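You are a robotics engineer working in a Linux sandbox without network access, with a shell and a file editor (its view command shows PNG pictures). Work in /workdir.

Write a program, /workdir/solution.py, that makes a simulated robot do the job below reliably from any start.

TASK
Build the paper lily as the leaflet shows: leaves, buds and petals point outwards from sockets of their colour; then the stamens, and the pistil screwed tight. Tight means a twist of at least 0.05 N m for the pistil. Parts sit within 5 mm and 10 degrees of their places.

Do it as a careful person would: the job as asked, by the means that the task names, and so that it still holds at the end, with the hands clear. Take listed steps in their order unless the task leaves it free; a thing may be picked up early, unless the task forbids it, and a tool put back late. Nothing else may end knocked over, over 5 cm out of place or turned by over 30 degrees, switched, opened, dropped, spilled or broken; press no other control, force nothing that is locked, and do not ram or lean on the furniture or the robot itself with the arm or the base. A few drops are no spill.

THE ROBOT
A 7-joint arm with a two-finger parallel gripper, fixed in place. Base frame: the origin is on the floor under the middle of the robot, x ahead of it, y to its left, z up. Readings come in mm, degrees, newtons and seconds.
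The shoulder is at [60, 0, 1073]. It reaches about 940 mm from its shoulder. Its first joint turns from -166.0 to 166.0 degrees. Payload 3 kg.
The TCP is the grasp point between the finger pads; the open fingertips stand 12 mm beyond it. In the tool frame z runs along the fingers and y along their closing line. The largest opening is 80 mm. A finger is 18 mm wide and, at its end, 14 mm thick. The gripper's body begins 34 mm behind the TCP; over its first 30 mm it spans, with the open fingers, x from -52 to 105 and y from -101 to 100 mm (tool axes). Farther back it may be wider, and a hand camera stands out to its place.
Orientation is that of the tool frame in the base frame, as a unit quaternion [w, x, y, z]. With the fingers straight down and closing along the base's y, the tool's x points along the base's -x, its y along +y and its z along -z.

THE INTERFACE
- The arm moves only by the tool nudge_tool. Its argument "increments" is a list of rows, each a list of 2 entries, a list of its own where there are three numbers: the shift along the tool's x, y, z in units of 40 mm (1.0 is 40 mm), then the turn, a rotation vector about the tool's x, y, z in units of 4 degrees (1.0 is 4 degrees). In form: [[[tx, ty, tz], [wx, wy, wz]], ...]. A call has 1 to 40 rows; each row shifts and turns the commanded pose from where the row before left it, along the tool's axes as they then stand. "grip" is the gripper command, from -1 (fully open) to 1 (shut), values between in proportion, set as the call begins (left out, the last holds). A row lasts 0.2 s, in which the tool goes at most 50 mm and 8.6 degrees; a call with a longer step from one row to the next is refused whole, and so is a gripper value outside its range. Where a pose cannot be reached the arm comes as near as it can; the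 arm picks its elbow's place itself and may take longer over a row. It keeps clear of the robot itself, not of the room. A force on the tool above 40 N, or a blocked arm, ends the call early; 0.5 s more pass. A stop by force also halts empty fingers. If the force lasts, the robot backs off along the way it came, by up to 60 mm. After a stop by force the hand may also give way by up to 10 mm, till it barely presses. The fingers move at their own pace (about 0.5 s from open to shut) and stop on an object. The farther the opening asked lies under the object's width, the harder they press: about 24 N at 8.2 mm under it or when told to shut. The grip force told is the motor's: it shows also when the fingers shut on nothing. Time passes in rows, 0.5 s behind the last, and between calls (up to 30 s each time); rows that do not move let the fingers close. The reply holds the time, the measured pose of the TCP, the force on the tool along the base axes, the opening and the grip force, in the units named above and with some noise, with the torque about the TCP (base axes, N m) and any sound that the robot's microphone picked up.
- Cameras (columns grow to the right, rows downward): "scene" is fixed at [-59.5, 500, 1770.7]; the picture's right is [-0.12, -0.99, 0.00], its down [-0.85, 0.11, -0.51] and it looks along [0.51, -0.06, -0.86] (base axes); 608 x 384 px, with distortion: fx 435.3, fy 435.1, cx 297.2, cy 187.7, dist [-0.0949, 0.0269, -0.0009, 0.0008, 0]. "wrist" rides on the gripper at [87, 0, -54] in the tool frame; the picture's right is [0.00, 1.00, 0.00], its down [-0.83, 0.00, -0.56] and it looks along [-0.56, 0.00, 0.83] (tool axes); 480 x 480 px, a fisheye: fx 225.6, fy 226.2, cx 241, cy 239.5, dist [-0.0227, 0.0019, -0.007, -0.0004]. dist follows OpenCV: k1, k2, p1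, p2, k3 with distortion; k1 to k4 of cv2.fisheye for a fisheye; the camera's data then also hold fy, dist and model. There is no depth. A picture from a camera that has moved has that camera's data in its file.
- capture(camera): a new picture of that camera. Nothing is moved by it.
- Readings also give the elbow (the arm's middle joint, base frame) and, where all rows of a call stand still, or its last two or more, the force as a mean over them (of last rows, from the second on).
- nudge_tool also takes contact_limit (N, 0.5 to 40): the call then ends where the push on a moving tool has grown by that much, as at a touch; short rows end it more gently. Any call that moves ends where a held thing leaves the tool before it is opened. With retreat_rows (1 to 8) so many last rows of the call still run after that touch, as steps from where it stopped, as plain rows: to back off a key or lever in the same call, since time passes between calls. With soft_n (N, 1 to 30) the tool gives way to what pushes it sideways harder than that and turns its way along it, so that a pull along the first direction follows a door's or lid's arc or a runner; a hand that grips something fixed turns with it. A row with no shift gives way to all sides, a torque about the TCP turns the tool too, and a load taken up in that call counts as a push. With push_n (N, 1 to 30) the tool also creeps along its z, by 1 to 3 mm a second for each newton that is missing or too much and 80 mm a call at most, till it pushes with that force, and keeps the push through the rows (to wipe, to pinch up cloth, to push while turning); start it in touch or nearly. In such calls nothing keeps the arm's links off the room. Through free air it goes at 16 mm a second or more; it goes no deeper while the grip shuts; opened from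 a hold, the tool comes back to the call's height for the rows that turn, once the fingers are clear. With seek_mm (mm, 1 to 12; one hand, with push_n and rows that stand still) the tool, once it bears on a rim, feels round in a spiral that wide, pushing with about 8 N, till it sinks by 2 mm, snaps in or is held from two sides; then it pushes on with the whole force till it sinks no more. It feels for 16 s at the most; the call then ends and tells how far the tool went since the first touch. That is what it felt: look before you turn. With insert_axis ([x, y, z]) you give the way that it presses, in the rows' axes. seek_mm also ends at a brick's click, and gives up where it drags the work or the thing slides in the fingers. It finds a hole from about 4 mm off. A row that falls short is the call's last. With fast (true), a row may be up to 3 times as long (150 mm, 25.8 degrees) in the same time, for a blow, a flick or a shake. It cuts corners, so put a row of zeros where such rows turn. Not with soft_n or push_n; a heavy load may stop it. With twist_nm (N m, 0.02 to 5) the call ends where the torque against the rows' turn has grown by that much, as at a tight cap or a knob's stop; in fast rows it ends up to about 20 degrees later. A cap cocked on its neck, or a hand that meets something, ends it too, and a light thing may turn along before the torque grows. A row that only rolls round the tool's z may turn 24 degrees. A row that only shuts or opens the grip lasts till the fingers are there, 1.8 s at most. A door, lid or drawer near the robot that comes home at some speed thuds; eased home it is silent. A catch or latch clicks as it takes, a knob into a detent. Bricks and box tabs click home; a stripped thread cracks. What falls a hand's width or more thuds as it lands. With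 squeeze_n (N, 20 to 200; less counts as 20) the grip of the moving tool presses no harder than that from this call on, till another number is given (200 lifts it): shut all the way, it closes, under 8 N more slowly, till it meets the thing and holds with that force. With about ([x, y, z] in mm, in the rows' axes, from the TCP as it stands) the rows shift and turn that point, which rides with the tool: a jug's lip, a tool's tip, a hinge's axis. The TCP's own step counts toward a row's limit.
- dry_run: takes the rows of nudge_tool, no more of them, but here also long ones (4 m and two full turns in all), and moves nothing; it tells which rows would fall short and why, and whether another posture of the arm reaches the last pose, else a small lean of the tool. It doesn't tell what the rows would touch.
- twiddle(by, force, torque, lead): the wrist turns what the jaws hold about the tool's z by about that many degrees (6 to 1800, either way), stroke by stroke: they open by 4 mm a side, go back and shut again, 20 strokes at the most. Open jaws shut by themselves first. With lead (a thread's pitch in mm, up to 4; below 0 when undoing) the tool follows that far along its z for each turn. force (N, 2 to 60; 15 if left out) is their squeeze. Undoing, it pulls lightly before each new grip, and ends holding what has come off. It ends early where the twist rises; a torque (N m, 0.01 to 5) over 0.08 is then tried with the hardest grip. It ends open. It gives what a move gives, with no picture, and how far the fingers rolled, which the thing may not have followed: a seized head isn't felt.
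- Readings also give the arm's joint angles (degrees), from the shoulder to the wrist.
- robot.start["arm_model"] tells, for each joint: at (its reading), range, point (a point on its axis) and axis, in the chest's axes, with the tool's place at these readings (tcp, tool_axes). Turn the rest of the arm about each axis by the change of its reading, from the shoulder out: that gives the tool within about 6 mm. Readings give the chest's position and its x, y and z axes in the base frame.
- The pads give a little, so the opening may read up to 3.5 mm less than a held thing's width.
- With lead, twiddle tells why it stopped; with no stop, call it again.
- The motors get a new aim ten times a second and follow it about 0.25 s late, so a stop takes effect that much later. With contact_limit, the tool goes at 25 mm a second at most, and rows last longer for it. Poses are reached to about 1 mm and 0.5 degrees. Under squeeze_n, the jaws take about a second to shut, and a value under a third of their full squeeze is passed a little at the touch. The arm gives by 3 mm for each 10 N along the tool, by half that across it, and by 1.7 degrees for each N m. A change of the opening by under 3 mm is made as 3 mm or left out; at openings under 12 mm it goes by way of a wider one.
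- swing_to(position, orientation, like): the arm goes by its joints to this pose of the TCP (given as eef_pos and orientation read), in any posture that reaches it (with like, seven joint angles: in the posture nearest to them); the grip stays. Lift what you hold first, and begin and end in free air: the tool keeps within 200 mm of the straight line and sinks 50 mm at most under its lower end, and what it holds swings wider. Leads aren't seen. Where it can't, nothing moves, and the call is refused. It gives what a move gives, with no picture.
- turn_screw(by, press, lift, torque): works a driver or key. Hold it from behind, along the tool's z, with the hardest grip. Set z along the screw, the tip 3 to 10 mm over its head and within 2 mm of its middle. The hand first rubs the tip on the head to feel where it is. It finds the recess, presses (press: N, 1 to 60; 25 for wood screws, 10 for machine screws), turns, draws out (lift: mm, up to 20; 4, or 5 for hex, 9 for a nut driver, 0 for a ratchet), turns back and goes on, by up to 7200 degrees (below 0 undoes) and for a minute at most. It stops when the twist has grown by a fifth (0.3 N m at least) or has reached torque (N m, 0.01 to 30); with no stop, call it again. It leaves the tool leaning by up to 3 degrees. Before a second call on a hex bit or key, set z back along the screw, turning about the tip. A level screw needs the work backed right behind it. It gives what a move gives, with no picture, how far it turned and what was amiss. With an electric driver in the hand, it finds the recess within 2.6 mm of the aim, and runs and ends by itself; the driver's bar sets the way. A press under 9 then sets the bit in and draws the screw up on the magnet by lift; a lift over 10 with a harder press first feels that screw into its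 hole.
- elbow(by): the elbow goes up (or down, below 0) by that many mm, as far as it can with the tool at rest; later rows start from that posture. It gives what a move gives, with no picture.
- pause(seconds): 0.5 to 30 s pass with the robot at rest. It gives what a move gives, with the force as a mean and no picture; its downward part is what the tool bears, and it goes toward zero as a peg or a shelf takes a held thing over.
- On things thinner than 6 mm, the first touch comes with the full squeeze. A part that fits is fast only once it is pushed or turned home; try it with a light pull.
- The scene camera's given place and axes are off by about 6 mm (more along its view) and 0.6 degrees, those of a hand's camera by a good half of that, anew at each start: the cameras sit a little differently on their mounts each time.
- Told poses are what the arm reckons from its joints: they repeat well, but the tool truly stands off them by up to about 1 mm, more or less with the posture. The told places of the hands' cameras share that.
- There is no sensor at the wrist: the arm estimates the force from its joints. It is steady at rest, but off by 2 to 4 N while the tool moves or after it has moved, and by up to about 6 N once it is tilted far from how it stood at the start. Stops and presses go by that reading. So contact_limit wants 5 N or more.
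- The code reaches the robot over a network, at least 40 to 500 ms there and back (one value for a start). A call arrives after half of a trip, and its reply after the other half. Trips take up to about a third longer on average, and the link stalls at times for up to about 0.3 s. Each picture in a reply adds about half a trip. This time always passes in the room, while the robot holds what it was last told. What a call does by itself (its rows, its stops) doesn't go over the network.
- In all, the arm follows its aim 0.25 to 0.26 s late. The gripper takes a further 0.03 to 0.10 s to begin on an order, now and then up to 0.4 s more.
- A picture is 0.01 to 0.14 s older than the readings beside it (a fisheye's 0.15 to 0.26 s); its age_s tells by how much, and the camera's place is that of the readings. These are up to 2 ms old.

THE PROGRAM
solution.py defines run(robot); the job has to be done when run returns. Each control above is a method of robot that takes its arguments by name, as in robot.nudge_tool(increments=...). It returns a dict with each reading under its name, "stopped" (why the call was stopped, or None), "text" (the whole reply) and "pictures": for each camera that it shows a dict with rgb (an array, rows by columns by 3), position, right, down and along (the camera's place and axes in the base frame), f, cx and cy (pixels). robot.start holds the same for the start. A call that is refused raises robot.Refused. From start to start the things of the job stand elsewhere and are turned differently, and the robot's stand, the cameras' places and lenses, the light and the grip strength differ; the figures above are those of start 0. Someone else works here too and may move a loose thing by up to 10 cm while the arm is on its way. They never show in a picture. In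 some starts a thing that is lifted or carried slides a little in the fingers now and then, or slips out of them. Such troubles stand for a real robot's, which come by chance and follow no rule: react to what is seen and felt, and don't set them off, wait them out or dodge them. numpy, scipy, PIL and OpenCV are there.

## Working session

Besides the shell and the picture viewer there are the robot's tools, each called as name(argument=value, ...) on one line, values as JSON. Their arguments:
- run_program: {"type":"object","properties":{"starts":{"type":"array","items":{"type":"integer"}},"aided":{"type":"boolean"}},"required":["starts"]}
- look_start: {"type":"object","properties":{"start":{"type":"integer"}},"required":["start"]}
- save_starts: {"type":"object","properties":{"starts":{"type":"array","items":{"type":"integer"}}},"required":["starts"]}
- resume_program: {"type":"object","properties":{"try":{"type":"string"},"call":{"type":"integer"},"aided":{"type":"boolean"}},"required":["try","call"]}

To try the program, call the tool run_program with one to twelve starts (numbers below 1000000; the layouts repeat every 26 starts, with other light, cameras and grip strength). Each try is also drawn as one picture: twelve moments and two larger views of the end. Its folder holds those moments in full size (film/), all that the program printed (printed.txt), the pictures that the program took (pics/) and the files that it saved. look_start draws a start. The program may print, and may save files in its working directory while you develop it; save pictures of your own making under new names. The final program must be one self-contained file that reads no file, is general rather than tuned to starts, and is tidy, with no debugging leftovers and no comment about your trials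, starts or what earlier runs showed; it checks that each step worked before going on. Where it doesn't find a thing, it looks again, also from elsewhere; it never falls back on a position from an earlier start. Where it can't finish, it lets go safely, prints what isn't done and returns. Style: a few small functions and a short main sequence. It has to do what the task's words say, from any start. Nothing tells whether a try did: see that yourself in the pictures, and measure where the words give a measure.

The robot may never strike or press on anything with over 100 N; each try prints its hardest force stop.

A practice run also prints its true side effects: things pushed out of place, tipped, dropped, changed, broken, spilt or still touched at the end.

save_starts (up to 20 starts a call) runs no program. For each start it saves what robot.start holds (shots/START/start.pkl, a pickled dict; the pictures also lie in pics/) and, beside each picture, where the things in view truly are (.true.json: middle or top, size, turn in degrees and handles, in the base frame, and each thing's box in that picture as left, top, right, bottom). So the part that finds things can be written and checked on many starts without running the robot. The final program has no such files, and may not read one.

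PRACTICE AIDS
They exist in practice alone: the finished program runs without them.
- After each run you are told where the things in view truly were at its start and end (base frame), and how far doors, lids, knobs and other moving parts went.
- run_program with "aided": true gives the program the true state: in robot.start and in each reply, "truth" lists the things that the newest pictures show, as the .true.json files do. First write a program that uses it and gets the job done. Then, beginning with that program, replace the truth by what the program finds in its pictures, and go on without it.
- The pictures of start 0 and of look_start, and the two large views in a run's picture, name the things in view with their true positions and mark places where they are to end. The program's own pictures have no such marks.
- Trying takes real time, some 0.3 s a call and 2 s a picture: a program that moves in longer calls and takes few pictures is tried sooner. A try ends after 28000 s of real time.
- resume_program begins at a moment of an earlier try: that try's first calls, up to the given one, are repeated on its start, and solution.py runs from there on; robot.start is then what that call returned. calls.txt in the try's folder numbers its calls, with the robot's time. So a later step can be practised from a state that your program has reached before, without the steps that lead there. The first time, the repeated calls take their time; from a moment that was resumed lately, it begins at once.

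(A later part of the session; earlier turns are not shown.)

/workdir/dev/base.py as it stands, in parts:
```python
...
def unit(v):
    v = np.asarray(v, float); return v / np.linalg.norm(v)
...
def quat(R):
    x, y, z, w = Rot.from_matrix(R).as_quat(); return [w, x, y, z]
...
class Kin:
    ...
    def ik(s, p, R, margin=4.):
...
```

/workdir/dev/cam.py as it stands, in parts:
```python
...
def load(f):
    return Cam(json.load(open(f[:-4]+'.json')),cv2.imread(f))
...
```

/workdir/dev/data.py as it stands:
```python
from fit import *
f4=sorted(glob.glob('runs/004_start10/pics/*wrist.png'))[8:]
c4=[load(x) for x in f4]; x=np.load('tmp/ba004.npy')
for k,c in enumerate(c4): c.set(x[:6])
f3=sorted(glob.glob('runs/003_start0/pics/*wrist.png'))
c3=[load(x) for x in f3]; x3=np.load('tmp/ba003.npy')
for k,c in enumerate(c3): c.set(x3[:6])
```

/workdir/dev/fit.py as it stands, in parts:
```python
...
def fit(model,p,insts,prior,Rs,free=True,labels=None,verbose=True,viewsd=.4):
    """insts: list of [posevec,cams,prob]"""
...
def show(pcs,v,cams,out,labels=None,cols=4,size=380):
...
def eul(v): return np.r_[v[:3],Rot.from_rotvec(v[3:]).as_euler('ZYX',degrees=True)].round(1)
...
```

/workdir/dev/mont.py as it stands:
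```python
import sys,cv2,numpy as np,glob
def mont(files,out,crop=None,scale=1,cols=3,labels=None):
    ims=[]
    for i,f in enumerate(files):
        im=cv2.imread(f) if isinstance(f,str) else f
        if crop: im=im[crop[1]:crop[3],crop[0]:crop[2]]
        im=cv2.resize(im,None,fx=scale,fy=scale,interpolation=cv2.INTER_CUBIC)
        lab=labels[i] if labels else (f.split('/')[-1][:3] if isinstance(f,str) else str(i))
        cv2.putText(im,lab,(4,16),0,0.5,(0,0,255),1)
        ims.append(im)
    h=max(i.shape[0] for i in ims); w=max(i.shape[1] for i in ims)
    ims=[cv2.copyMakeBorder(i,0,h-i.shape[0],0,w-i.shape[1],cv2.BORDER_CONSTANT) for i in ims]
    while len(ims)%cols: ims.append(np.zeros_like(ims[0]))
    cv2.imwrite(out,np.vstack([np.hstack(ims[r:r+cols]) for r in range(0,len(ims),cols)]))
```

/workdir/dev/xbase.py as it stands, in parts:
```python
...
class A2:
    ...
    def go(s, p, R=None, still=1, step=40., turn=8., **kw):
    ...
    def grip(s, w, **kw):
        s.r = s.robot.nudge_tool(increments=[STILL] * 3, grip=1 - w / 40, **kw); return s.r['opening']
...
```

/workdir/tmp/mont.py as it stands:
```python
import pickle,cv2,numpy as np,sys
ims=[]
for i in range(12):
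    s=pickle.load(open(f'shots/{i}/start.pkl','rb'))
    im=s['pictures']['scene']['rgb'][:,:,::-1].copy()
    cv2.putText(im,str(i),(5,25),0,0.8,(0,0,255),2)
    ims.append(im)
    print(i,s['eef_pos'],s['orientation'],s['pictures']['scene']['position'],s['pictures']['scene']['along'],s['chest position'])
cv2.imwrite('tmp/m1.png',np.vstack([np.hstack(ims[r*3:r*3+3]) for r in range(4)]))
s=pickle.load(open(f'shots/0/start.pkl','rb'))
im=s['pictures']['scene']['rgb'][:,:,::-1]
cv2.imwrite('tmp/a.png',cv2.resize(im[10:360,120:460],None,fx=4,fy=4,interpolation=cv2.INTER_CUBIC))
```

View /workdir/tmp/a.png

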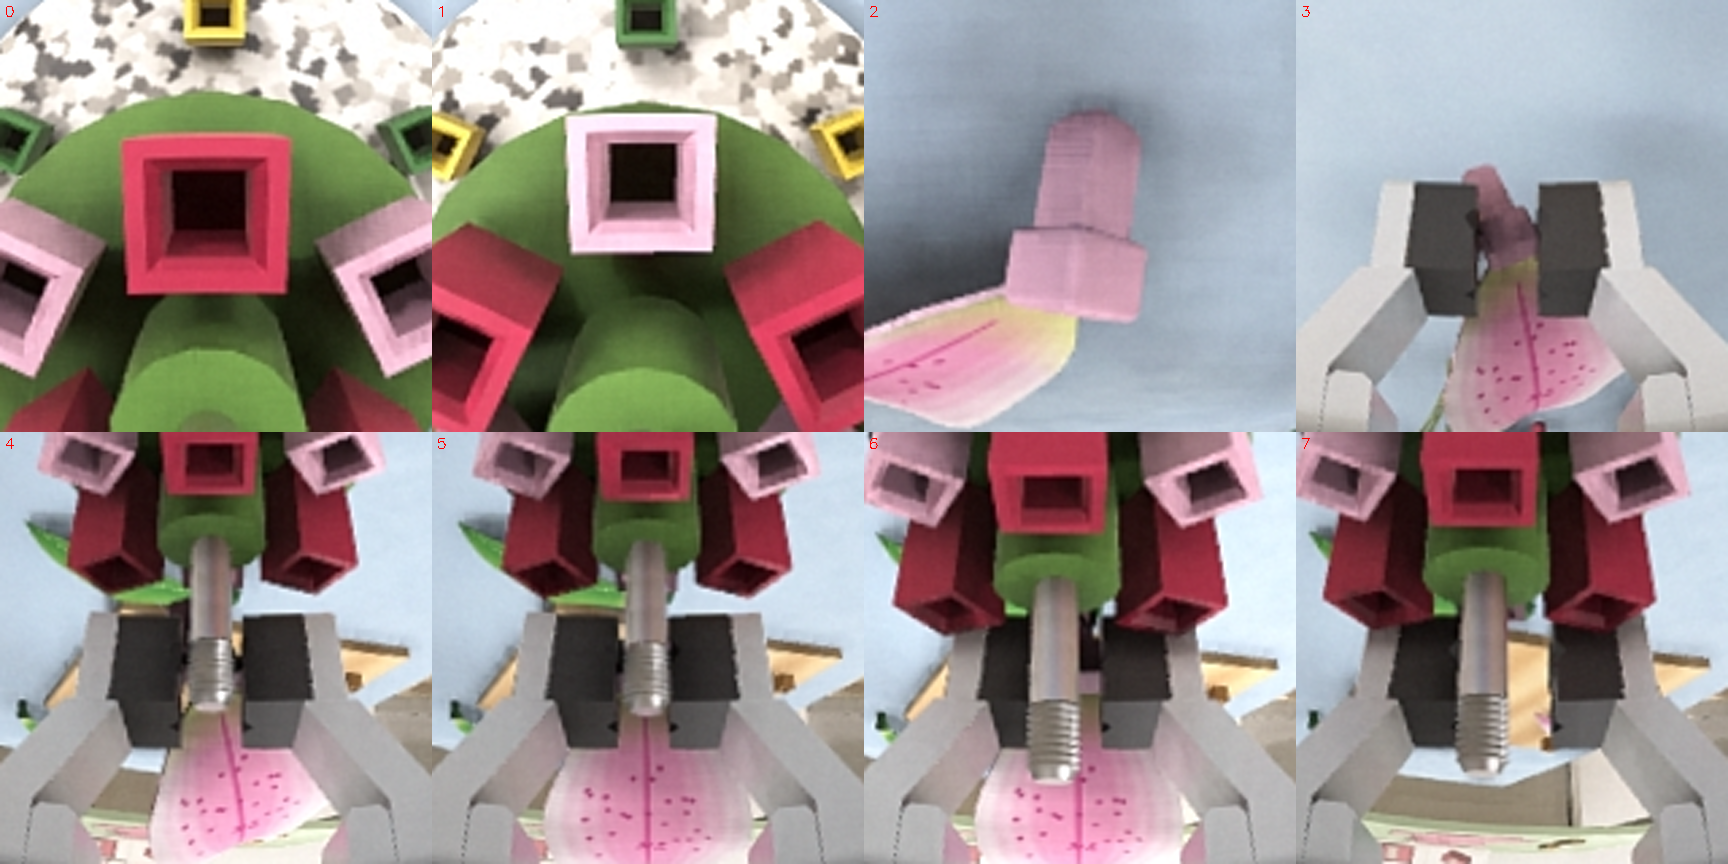

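```bash
cd /workdir; cat > dev/e5.py <<'E'
def run(robot):
    a = A2(robot)
    sc = robot.start['pictures']['scene']
    al, ri, dn = sc['along'], sc['right'], sc['down']
    a.grip(80); a.go([400, 200, 1200])
    for d, tz, ty in ((75, -al, ri), (110, unit(-al + 1.2 * ri), None), (95, unit(-al * .35 - dn), ri)):
        if ty is None: ty = unit(np.cross(tz, dn))
        for sg in (1, -1):
            R = np.column_stack([np.cross(sg * ty, tz), sg * ty, tz]); p = sc['position'] + al * d - (ri * 38 if abs(ty @ ri) > .9 else 0)
            if tz @ al > -.5 : p = p - ri * 0
            q = a.K.ik(p + al * 80, R); print(d, sg, q)
            if q is None: continue
            a.r = robot.swing_to(position=(p + al * 80).tolist(), orientation=quat(R), like=q.tolist()); a.p, a.R = p + al * 80, R
            a.go(p, still=3); print(a.r['eef_pos'], a.r['orientation']); robot.capture(camera='scene'); a.go(p + al * 120); break
E
cat dev/base.py dev/xbase.py dev/e5.py > solution.py
```

```text
(no output)
```

run_program(starts=[3], aided=true)

```text
start 3: the program crashed; ended at 4 s after 3 calls; force stops 0; side effects: none; picture: runs/007_start3/film.png
truly, at the start (base frame, mm): flower stand middle [600.0, 297.0, 809.0], turned -134.0 degrees; paper leaf middle [596.0, 608.0, 745.0], turned 116.0 degrees; paper leaf middle [138.0, 490.0, 745.0], turned -62.0 degrees; paper leaf middle [284.0, 390.0, 749.0], turned 62.0 degrees; paper bud middle [693.0, 161.0, 750.0], turned 153.0 degrees; paper bud middle [787.0, -138.0, 750.0], turned -71.0 degrees; pink petal middle [629.0, 444.0, 745.0], turned -21.0 degrees; pink petal middle [408.0, 330.0, 745.0], turned -175.0 degrees; pink petal middle [519.0, 540.0, 745.0], turned -166.0 degrees; red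 petal middle [489.0, 201.0, 746.0], turned 81.0 degrees; red petal middle [881.0, 187.0, 746.0], turned -11.0 degrees; red petal middle [914.0, -71.0, 746.0], turned 3.0 degrees; stamen ring middle [757.0, 355.0, 766.0], turned 40.0 degrees; pistil middle [695.0, -17.0, 783.0], turned -130.0 degrees; peg board middle [736.0, 7.0, 750.0], turned -40.0 degrees
truly, at the end (base frame, mm): flower stand middle [600.0, 297.0, 809.0], turned -134.0 degrees; paper leaf middle [596.0, 608.0, 745.0], turned 116.0 degrees; paper leaf middle [138.0, 490.0, 745.0], turned -62.0 degrees; paper leaf middle [284.0, 390.0, 749.0], turned 62.0 degrees; paper bud middle [693.0, 161.0, 750.0], turned 153.0 degrees; paper bud middle [787.0, -138.0, 750.0], turned -71.0 degrees; pink petal middle [629.0, 444.0, 745.0], turned -21.0 degrees; pink petal middle [408.0, 330.0, 745.0], turned -175.0 degrees; pink petal middle [519.0, 540.0, 745.0], turned -166.0 degrees; red petal middle [489.0, 201.0, 746.0], turned 81.0 degrees; red petal middle [881.0, 187.0, 746.0], turned -11.0 degrees; red petal middle [914.0, -71.0, 746.0], turned 3.0 degrees; stamen ring middle [757.0, 355.0, 766.0], turned 40.0 degrees; pistil middle [695.0, -17.0, 783.0], turned -130.0 degrees
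75 1 [ 9.03344868e+01 -1.72640268e+00 -3.56860917e-03  1.21412313e+02
  1.39770903e+02  9.68641229e+01 -1.26329997e+02]
Traceback (most recent call last):
  File "solution.py", line 127, in run
    a.r = robot.swing_to(position=(p + al * 80).tolist(), orientation=quat(R), like=q.tolist()); a.p, a.R = p + al * 80, R
          ~~~~~~~~~~~~~~^^^^^^^^^^^^^^^^^^^^^^^^^^^^^^^^^^^^^^^^^^^^^^^^^^^^^^^^^^^^^^^^^^^^^^^
Refused: it found no way there; nothing moved
```

```bash
cd /workdir; cat > tmp/t.py <<'E'
from fit import *
f=sorted(glob.glob('runs/007_start3/pics/*scene.png'))[1:]
mont([(255*(cv2.imread(x)/255.)**.55).astype(np.uint8) for x in f],'tmp/a.png',scale=1.3,cols=2)
E
./py tmp/t.py
```

```text
Traceback (most recent call last):
  File "/workdir/tmp/t.py", line 3, in <module>
    mont([(255*(cv2.imread(x)/255.)**.55).astype(np.uint8) for x in f],'tmp/a.png',scale=1.3,cols=2)
    ~~~~^^^^^^^^^^^^^^^^^^^^^^^^^^^^^^^^^^^^^^^^^^^^^^^^^^^^^^^^^^^^^^^^^^^^^^^^^^^^^^^^^^^^^^^^^^^^
  File "/workdir/dev/mont.py", line 11, in mont
    h=max(i.shape[0] for i in ims); w=max(i.shape[1] for i in ims)
ValueError: max() iterable argument is empty
```

View /workdir/tmp/a.png

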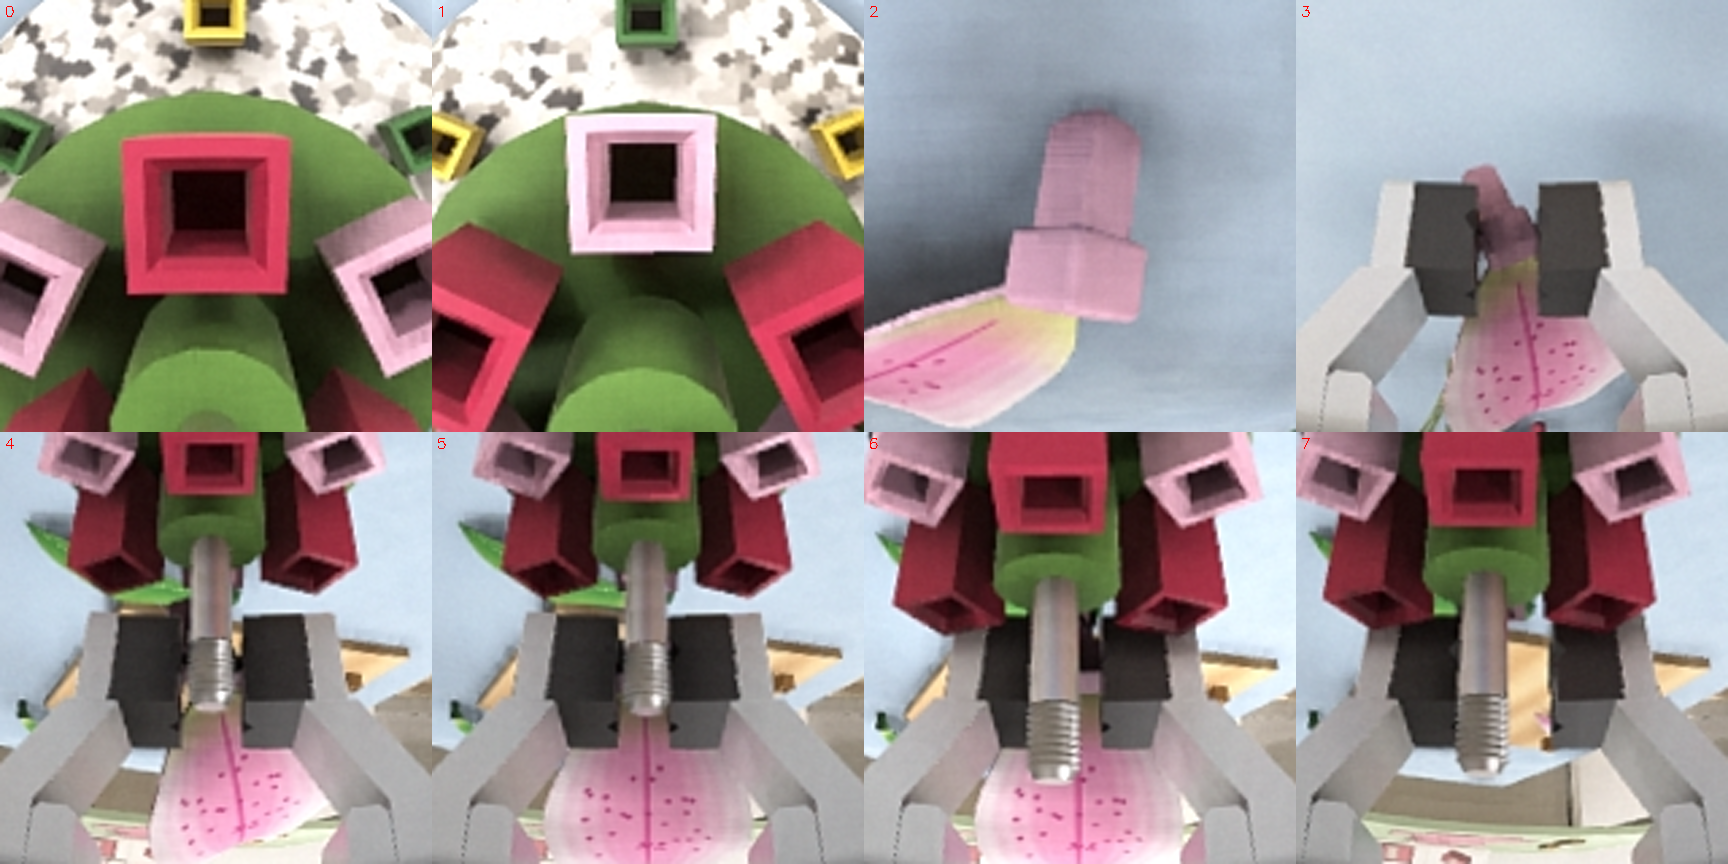

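```bash
cd /workdir; cat > dev/e5.py <<'E'
def run(robot):
    a = A2(robot)
    sc = robot.start['pictures']['scene']
    al, ri, dn = sc['along'], sc['right'], sc['down']
    a.grip(80); a.go([400, 200, 1200]); n = 0
    for tz in (-dn, unit(-ri - dn), -ri, unit(-al - ri)):
        base = unit(al - (al @ tz) * tz); side = np.cross(tz, base)
        for ang in (0, 180):
            ty = Rot.from_rotvec(tz * np.radians(ang + 12)).apply(base)
            R = np.column_stack([np.cross(ty, tz), ty, tz])
            p = sc['position'] + al * 110 - tz * 12
            q = a.K.ik(p + al * 130, R)
            if q is None: continue
            try: a.r = robot.swing_to(position=(p + al * 130).tolist(), orientation=quat(R), like=q.tolist())
            except robot.Refused as e: print(e); continue
            a.p, a.R = p + al * 130, R
            a.go(p, still=3, step=20); print(a.r['eef_pos'], a.r['orientation'], p.round()); robot.capture(camera='scene'); a.go(p + al * 160); break
E
cat dev/base.py dev/xbase.py dev/e5.py > solution.py
```

```text
(no output)
```

run_program(starts=[3], aided=true)

```text
start 3: the program ran to its end; ended at 13 s after 10 calls; force stops 0; side effects: none; picture: runs/008_start3/film.png
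truly, at the start (base frame, mm): flower stand middle [600.0, 297.0, 809.0], turned -134.0 degrees; paper leaf middle [596.0, 608.0, 745.0], turned 116.0 degrees; paper leaf middle [138.0, 490.0, 745.0], turned -62.0 degrees; paper leaf middle [284.0, 390.0, 749.0], turned 62.0 degrees; paper bud middle [693.0, 161.0, 750.0], turned 153.0 degrees; paper bud middle [787.0, -138.0, 750.0], turned -71.0 degrees; pink petal middle [629.0, 444.0, 745.0], turned -21.0 degrees; pink petal middle [408.0, 330.0, 745.0], turned -175.0 degrees; pink petal middle [519.0, 540.0, 745.0], turned -166.0 degrees; red petal middle [489.0, 201.0, 746.0], turned 81.0 degrees; red petal middle [881.0, 187.0, 746.0], turned -11.0 degrees; red petal middle [914.0, -71.0, 746.0], turned 3.0 degrees; stamen ring middle [757.0, 355.0, 766.0], turned 40.0 degrees; pistil middle [695.0, -17.0, 783.0], turned -130.0 degrees; peg board middle [736.0, 7.0, 750.0], turned -40.0 degrees
truly, at the end (base frame, mm): flower stand middle [600.0, 297.0, 809.0], turned -134.0 degrees; paper leaf middle [596.0, 608.0, 745.0], turned 116.0 degrees; paper leaf middle [138.0, 490.0, 745.0], turned -62.0 degrees; paper leaf middle [284.0, 390.0, 749.0], turned 62.0 degrees; paper bud middle [693.0, 161.0, 750.0], turned 153.0 degrees; paper bud middle [787.0, -138.0, 750.0], turned -71.0 degrees; pink petal middle [629.0, 444.0, 745.0], turned -21.0 degrees; pink petal middle [408.0, 330.0, 745.0], turned -175.0 degrees; pink petal middle [519.0, 540.0, 745.0], turned -166.0 degrees; red petal middle [881.0, 187.0, 746.0], turned -11.0 degrees; red petal middle [914.0, -71.0, 746.0], turned 3.0 degrees; stamen ring middle [757.0, 355.0, 766.0], turned 40.0 degrees; pistil middle [695.0, -17.0, 783.0],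 turned -130.0 degrees
it found no way there; nothing moved
it found no way there; nothing moved
it found no way there; nothing moved
it found no way there; nothing moved
[-131.7, 548.4, 1417.8] [-0.627, 0.705, 0.06, 0.325] [-131.  548. 1417.]
```

```bash
cd /workdir; cat > tmp/t.py <<'E'
from fit import *
f=sorted(glob.glob('runs/008_start3/pics/*scene.png'))[1:]
a=cv2.imread(f[0])
g=sorted(glob.glob('runs/004_start10/pics/*wrist.png'))[8:]
m=np.mean([cv2.imread(x) for x in g],0)[295:365,110:170]
m=np.clip((m-25)*3.5,0,255).astype(np.uint8)
mont([cv2.resize((255*(a/255.)**.6).astype(np.uint8),None,fx=1.8,fy=1.8,interpolation=cv2.INTER_CUBIC),cv2.resize(m,None,fx=9.5,fy=9.5,interpolation=cv2.INTER_CUBIC)],'tmp/a.png',cols=2)
im=cv2.imread('tmp/a.png'); cv2.imwrite('tmp/a.png',im[:,:1670])
E
./py tmp/t.py
```

```text
(no output)
```

View /workdir/tmp/a.png

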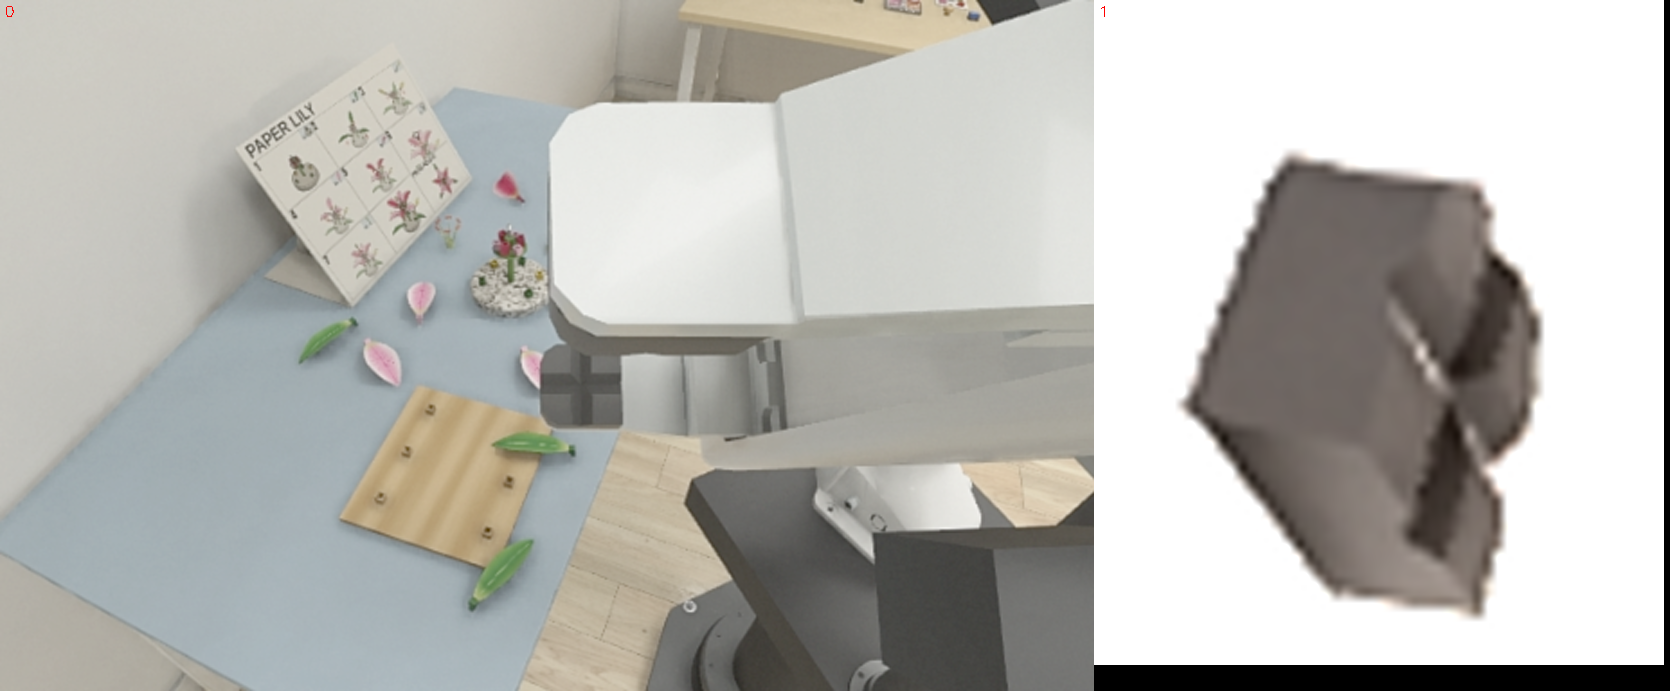

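```bash
cd /workdir; cat > tmp/t.py <<'E'
from data import *
import pickle
# pad model from the two calibrated runs: the camera in the tool frame
def pads(p,op=80):
    hx,y0,y1,z0,z1,c,b=p
    prof=[(-hx,z0),(hx,z0),(hx,z1-c),(hx-c,z1),(-hx+c,z1),(-hx,z1-c)]
    zc=(z0+z1)/2
    P=np.array([[x,y,z] for x,z in prof for y in (y0+b,y1)]+[[x*(1-b*.6/hx),y0,zc+(z-zc)*(1-b*.6/hx)] for x,z in prof])
    return [(P+[0,op/2,0])*[1,s,1] for s in(1,-1)]
def toolcam(c,f,p,q):
    R=Rot.from_quat(q[1:]+q[:1]).as_matrix(); c.p=R.T@(c.p-p); c.R=R.T@c.R; return c
def dark(I): return np.clip((110-I.mean(-1))/30,0,1)
s0=pickle.load(open('shots/0/start.pkl','rb')); s10=pickle.load(open('shots/10/start.pkl','rb'))
out=[]
for s,n,m,avg in((s0,0,x3[:6],f3[1:]),(s10,10,x[:6],f4)):
    c=load(f'shots/{n}/pics/000_wrist.png').set(m); c.img=np.mean([cv2.imread(k) for k in avg],0).astype(np.uint8)
    R=np.array(s['arm_model']['tool_axes']).T; c.p=R.T@(c.p-s['eef_pos']); c.R=R.T@c.R; print(c.p.round(2),c.R[:,2].round(4))
    out.append(c)
I=[[np.zeros(6),[c],dark] for c in out]
p=np.array([8.8,0,9.5,-5.6,12.2,2.5,1.2])
p=fit(pads,p,I,lambda p,p0:(p-p0)/[.2,.1,.5,.3,.1,1,1],[3,2,2,1.5,1.5],viewsd=.001)
print(p.round(2),[eul(i[0]) for i in I])
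ims=[]
for i,c in zip(I,out):
    for k in (0,1): ims+=show(pads(p)[k:k+1],i[0],[c],None,size=330)
mont(ims,'tmp/a.png',cols=4)
for n in range(13):
    s=pickle.load(open(f'shots/{n}/start.pkl','rb')); c=load(f'shots/{n}/pics/000_wrist.png'); R=np.array(s['arm_model']['tool_axes']).T; c.p=R.T@(c.p-s['eef_pos']); c.R=R.T@c.R
    J=[[np.zeros(6),[c],dark]]; fit(pads,p,J,None,[12,8,5,3,2,1.5,1.5],free=False,viewsd=.001,verbose=False)
    print(n,c.p.round(1),c.R[:,2].round(3),c.f,c.c,(J[0][0][:3]@c.R).round(1),np.degrees(J[0][0][3:]@c.R).round(1))
E
./py tmp/t.py
```

```text
[ 82.72  -1.23 -47.69] [-0.5608  0.0023  0.828 ]
[ 85.58   1.27 -46.34] [-0.5633  0.0017  0.8263]
med err 0.137 in1 0.94 shift rms 0.0
[ 9.310e+00  1.000e-02  8.980e+00 -5.200e+00  1.216e+01  3.900e+00
  8.400e-01] [array([-0.2,  0.1,  1.1, -0.2, -0.6, -0.1]), array([ 0.2,  0.2, -0.6,  0.1, -0.6,  0.1])]
0 [ 86.4   0.  -53.1] [-0.562 -0.001  0.827] [225.6 226.2] [241.  239.5] [ 1.1 -0.2 -5.7] [-0.7  0.1 -0.2]
1 [ 86.3   0.2 -53.1] [-0.563  0.001  0.827] [225.6 226.2] [241.  239.5] [-1.1  3.2 -2.4] [0.2 0.3 0.1]
2 [ 86.7  -0.1 -53.1] [-0.563 -0.001  0.826] [225.6 226.2] [241.  239.5] [-2.9 -0.5 -8.6] [-2.3  0.5  2.4]
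3 [ 86.7   0.2 -52.8] [-0.564  0.001  0.826] [225.6 226.2] [241.  239.5] [-1.5 -2.3  7. ] [-1.  -0.1  0.3]
4 [ 87.  -0. -53.] [-0.562  0.     0.827] [225.6 226.2] [241.  239.5] [-0.1 -0.   1.2] [-0.4  0.2 -0. ]
5 [ 86.4   0.  -53. ] [-0.562  0.002  0.827] [225.6 226.2] [241.  239.5] [-2.1  0.1  4.7] [-0.8  0.2  0. ]
6 [ 86.2  -0.  -53.2] [-0.562 -0.001  0.827] [225.6 226.2] [241.  239.5] [0.8 1.9 1.2] [-0.5 -0.1 -0.1]
7 [ 86.6  -0.2 -53.2] [-0.563 -0.     0.827] [225.6 226.2] [241.  239.5] [ 1.3 -3.6  1.5] [-0.8  0.3 -0.1]
8 [ 86.5  -0.3 -52.7] [-0.562 -0.     0.827] [225.6 226.2] [241.  239.5] [3.4 0.7 1.6] [-0.3  0.  -0.1]
9 [ 86.5   0.2 -53. ] [-0.561  0.002  0.828] [225.6 226.2] [241.  239.5] [ 0.9 -1.9  0.7] [-0.4 -0.   0.1]
10 [ 86.8  -0.  -53.1] [-0.563 -0.001  0.827] [225.6 226.2] [241.  239.5] [-1.4  2.9 -6.8] [-0.5 -0.3  0.2]
11 [ 86.2  -0.2 -52.9] [-0.563 -0.002  0.827] [225.6 226.2] [241.  239.5] [-0.7 -2.1  1. ] [-0.3  0.1 -0.6]
12 [ 88.2  -0.2 -52. ] [-0.561 -0.     0.828] [225.6 226.2] [241.  239.5] [-0.1 -6.1  3. ] [-1.  -0.2  0.2]
```

View /workdir/tmp/a.png

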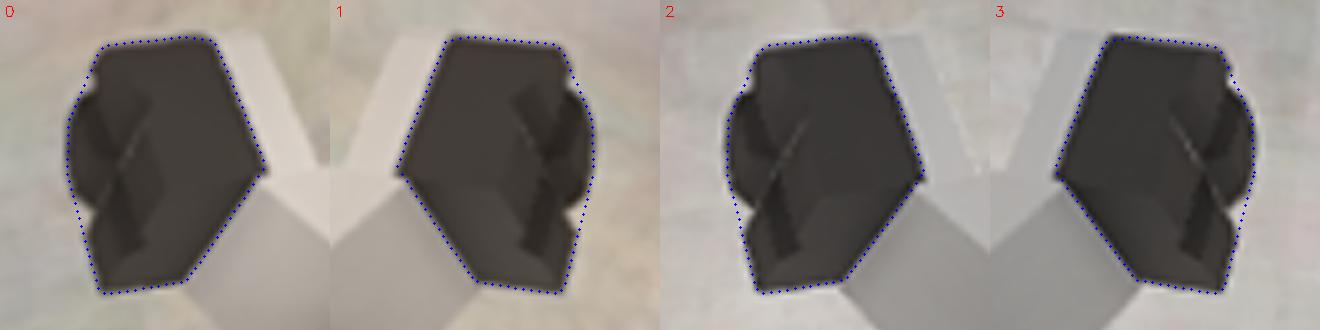

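```bash
cd /workdir; ls; ls dev tmp runs; cat dev/base.py; cat dev/xbase.py
```

```text
dev
pics
py
runs
shots
solution.py
start0
tmp
dev:
base.py
cam.py
data.py
e1.py
e2.py
e3.py
e4.py
e5.py
fit.py
mont.py
xbase.py

runs:
002_start1
003_start0
004_start10
005_start10
006_start10
007_start3
008_start3

tmp:
M.pkl
a.png
b.png
ba003.npy
ba004.npy
c.png
m1.png
mont.py
t.py
import numpy as np, cv2, json, pickle
from scipy.spatial.transform import Rotation as Rot

def unit(v):
    v = np.asarray(v, float); return v / np.linalg.norm(v)
def pose_of(r):
    w, x, y, z = r['orientation']
    return np.array(r['eef_pos'], float), Rot.from_quat([x, y, z, w]).as_matrix()
def quat(R):
    x, y, z, w = Rot.from_matrix(R).as_quat(); return [w, x, y, z]
def rows_between(p0, R0, p1, R1, step=40., turn=8.):
    rv = Rot.from_matrix(R0.T @ R1).as_rotvec()
    n = int(max(1, np.ceil(np.linalg.norm(p1 - p0) / step), np.ceil(np.degrees(np.linalg.norm(rv)) / turn)))
    rows = []
    for i in range(n):
        R = R0 @ Rot.from_rotvec(rv * i / n).as_matrix()
        rows.append([(R.T @ (p1 - p0) / n / 40).tolist(), (np.degrees(rv) / n / 4).tolist()])
    return rows
CAM = np.array([87., 0, -54]); CA = unit([-0.562, 0, 0.827])
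def tool_R(az, tilt=0.):
    """camera side (tool x) towards azimuth az; tilt>0 lowers the camera side"""
    x = np.array([np.cos(np.radians(az)), np.sin(np.radians(az)), 0]); z = np.array([0, 0, -1.])
    R = np.column_stack([x, np.cross(z, x), z])
    return R @ Rot.from_euler('y', -tilt, degrees=True).as_matrix()
class Arm:
    def __init__(s, robot): s.robot = robot; s.r = robot.start
    def pose(s): return pose_of(s.r)
    def move(s, p, R, **kw):
        p0, R0 = s.pose()
        rows = rows_between(p0, R0, np.array(p, float), R, kw.pop('step', 40.), kw.pop('turn', 8.))
        while rows:
            s.r = s.robot.nudge_tool(increments=rows[:40], **kw); rows = rows[40:]
            if s.r['stopped']: print('STOP', s.r['stopped']); break
        return s.r
    def swing(s, p, R, **kw):
        s.r = s.robot.swing_to(position=list(map(float, p)), orientation=quat(R), **kw); return s.r
    def cap(s, cam='wrist'):
        return s.robot.capture(camera=cam)

class Kin:
    def __init__(s, start):
        m = start['arm_model']; s.at = np.array(m['at']); s.lim = np.array(m['range'])
        s.pt = np.array(m['point']) + start['chest position']; s.ax = np.array(m['axis']); s.ax /= np.linalg.norm(s.ax, axis=1)[:, None]
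        s.tcp = np.array(m['tcp']) + start['chest position']; s.R = np.array(m['tool_axes']).T
    def fk(s, q):
        q = np.atleast_2d(q); n = len(q); R = np.tile(np.eye(3), (n, 1, 1)); t = np.zeros((n, 3)); P = []; A = []
        for j in range(7):
            P.append(R @ s.pt[j] + t); A.append(R @ s.ax[j])
            R = R @ Rot.from_rotvec(np.radians(q[:, j] - s.at[j])[:, None] * s.ax[j]).as_matrix()
            t = P[-1] - R @ s.pt[j]
        return R @ s.tcp + t, R @ s.R, np.stack(P, 1), np.stack(A, 1)
    def ik(s, p, R, margin=4.):
        az = np.degrees(np.arctan2(p[1], p[0] - 60))
        q = np.array([[az - e, 25, e, 100, w, 50, r] for e in (-35, 0, 35) for w in (-60, 0, 60) for r in (-160, -45, 70)], float)
        for it in range(60):
            pp, RR, P, A = s.fk(q)
            e = np.hstack([(p - pp) / 300, Rot.from_matrix(R @ RR.transpose(0, 2, 1)).as_rotvec()])
            J = np.concatenate([np.cross(A, pp[:, None] - P) / 300, A], 2).transpose(0, 2, 1)
            Ji = J.transpose(0, 2, 1) @ np.linalg.inv(J @ J.transpose(0, 2, 1) + 2e-3 * np.eye(6))
            g = np.zeros_like(q); g[:, 2] = -np.radians(q[:, 2]) * (0.15 if it < 40 else 0)
            dq = np.degrees((Ji @ (e - (J @ g[..., None])[..., 0])[..., None])[..., 0] + g)
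            q = np.clip(q + dq * np.minimum(1, 25 / (abs(dq).max(1, keepdims=True) + 1e-9)), s.lim[:, 0] + margin, s.lim[:, 1] - margin)
        ok = np.linalg.norm(e, axis=1) < 0.004
        if not ok.any(): return None
        q = q[ok]; return q[np.argmin(abs(q[:, 2]) + 0.3 * abs(q[:, 4]))]
STILL = [[0, 0, 0], [0, 0, 0]]
def look(a, K, T, az, tilt, d, hi=930, cap=True):
    R = tool_R(az, tilt); p = np.array(T) - R @ (CAM + CA * d)
    pts = np.array([[0,50,12],[0,-50,12],[105,20,-34],[105,-20,-34],[-52,100,-34],[-52,-100,-34]]) @ R.T + p
    if pts[:, 2].min() < 775: p = p + R @ CA * (pts[:, 2].min() - 775) / -(R @ CA)[2]
    up = np.array([p[0], p[1], max(p[2], hi)])
    q = K.ik(up, R)
    if q is None or K.ik(p, R) is None or abs(q[2]) > 50: print('no ik', T, az, tilt); return
    p0, R0 = a.pose()
    if p0[2] < hi - 5: a.move([p0[0], p0[1], hi], R0)
    try: a.swing(up, R, like=q.tolist())
    except a.robot.Refused as e: print('refused', T, az, e); return
    p0, R0 = a.pose()
    a.r = a.robot.nudge_tool(increments=rows_between(p0, R0, p, R) + [STILL] * 3)
    if a.r['stopped']: print('STOP', a.r['stopped'])
    if cap: a.cap()
def rz(a): return Rot.from_euler('z', a, degrees=True).as_matrix()
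def ypr(*a): return Rot.from_euler('ZYX', a, degrees=True).as_matrix()
class A2:
    def __init__(s, robot):
        s.robot = robot; s.r = robot.start; s.p, s.R = pose_of(s.r)
        s.K = Kin(robot.start if 'arm_model' in robot.start else pickle.load(open('/workdir/shots/10/start.pkl','rb')))
    def go(s, p, R=None, still=1, step=40., turn=8., **kw):
        R = s.R if R is None else R; p = np.array(p, float)
        rows = rows_between(s.p, s.R, p, R, step, turn) + [STILL] * still
        while rows:
            s.r = s.robot.nudge_tool(increments=rows[:40], **kw); rows = rows[40:]
            if s.r['stopped']: break
        s.p, s.R = p, R
        if s.r['stopped'] or 'push_n' in kw or 'soft_n' in kw: s.p, s.R = pose_of(s.r)
        if s.r['stopped']: print('  STOP', s.r['stopped'][:75])
        return s.r
    def grip(s, w, **kw):
        s.r = s.robot.nudge_tool(increments=[STILL] * 3, grip=1 - w / 40, **kw); return s.r['opening']
    def over(s, p, R, hi=960):
        if s.p[2] < hi - 1: s.go([s.p[0], s.p[1], hi])
        up = np.array([p[0], p[1], max(hi, p[2])]); q = s.K.ik(up, R)
        s.r = s.robot.swing_to(position=up.tolist(), orientation=quat(R), like=q.tolist()); s.p, s.R = up, R
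    def say(s, tag):
        p, R = pose_of(s.r)
        print(tag, 'p', p.round(1), 'err', (p - s.p).round(1), 'F', s.r['contact_force'], 'open', s.r['opening'], s.r['gripper_force'], 't', s.r['clock'])
    def shot(s, tag, name=None, near=None):
        r = s.robot.capture(camera='wrist'); s.n = getattr(s, 'n', 0) + 1
        T = [(t['name'], t['centre'], t['yaw'], t['tilt']) for t in r.get('truth', []) if name and name in t['name'] and np.linalg.norm(np.array(t['centre']) - s.p) < 110]
        print('shot', s.n, tag, T)
def grasp_pose(c, Rp, side, lean, g):
    """tool pose with the collar at g in the tool frame"""
    R = Rp @ ypr(0, lean, 0) @ tool_R(0 if side > 0 else 180)
    return np.array(c) - R @ g, R
```

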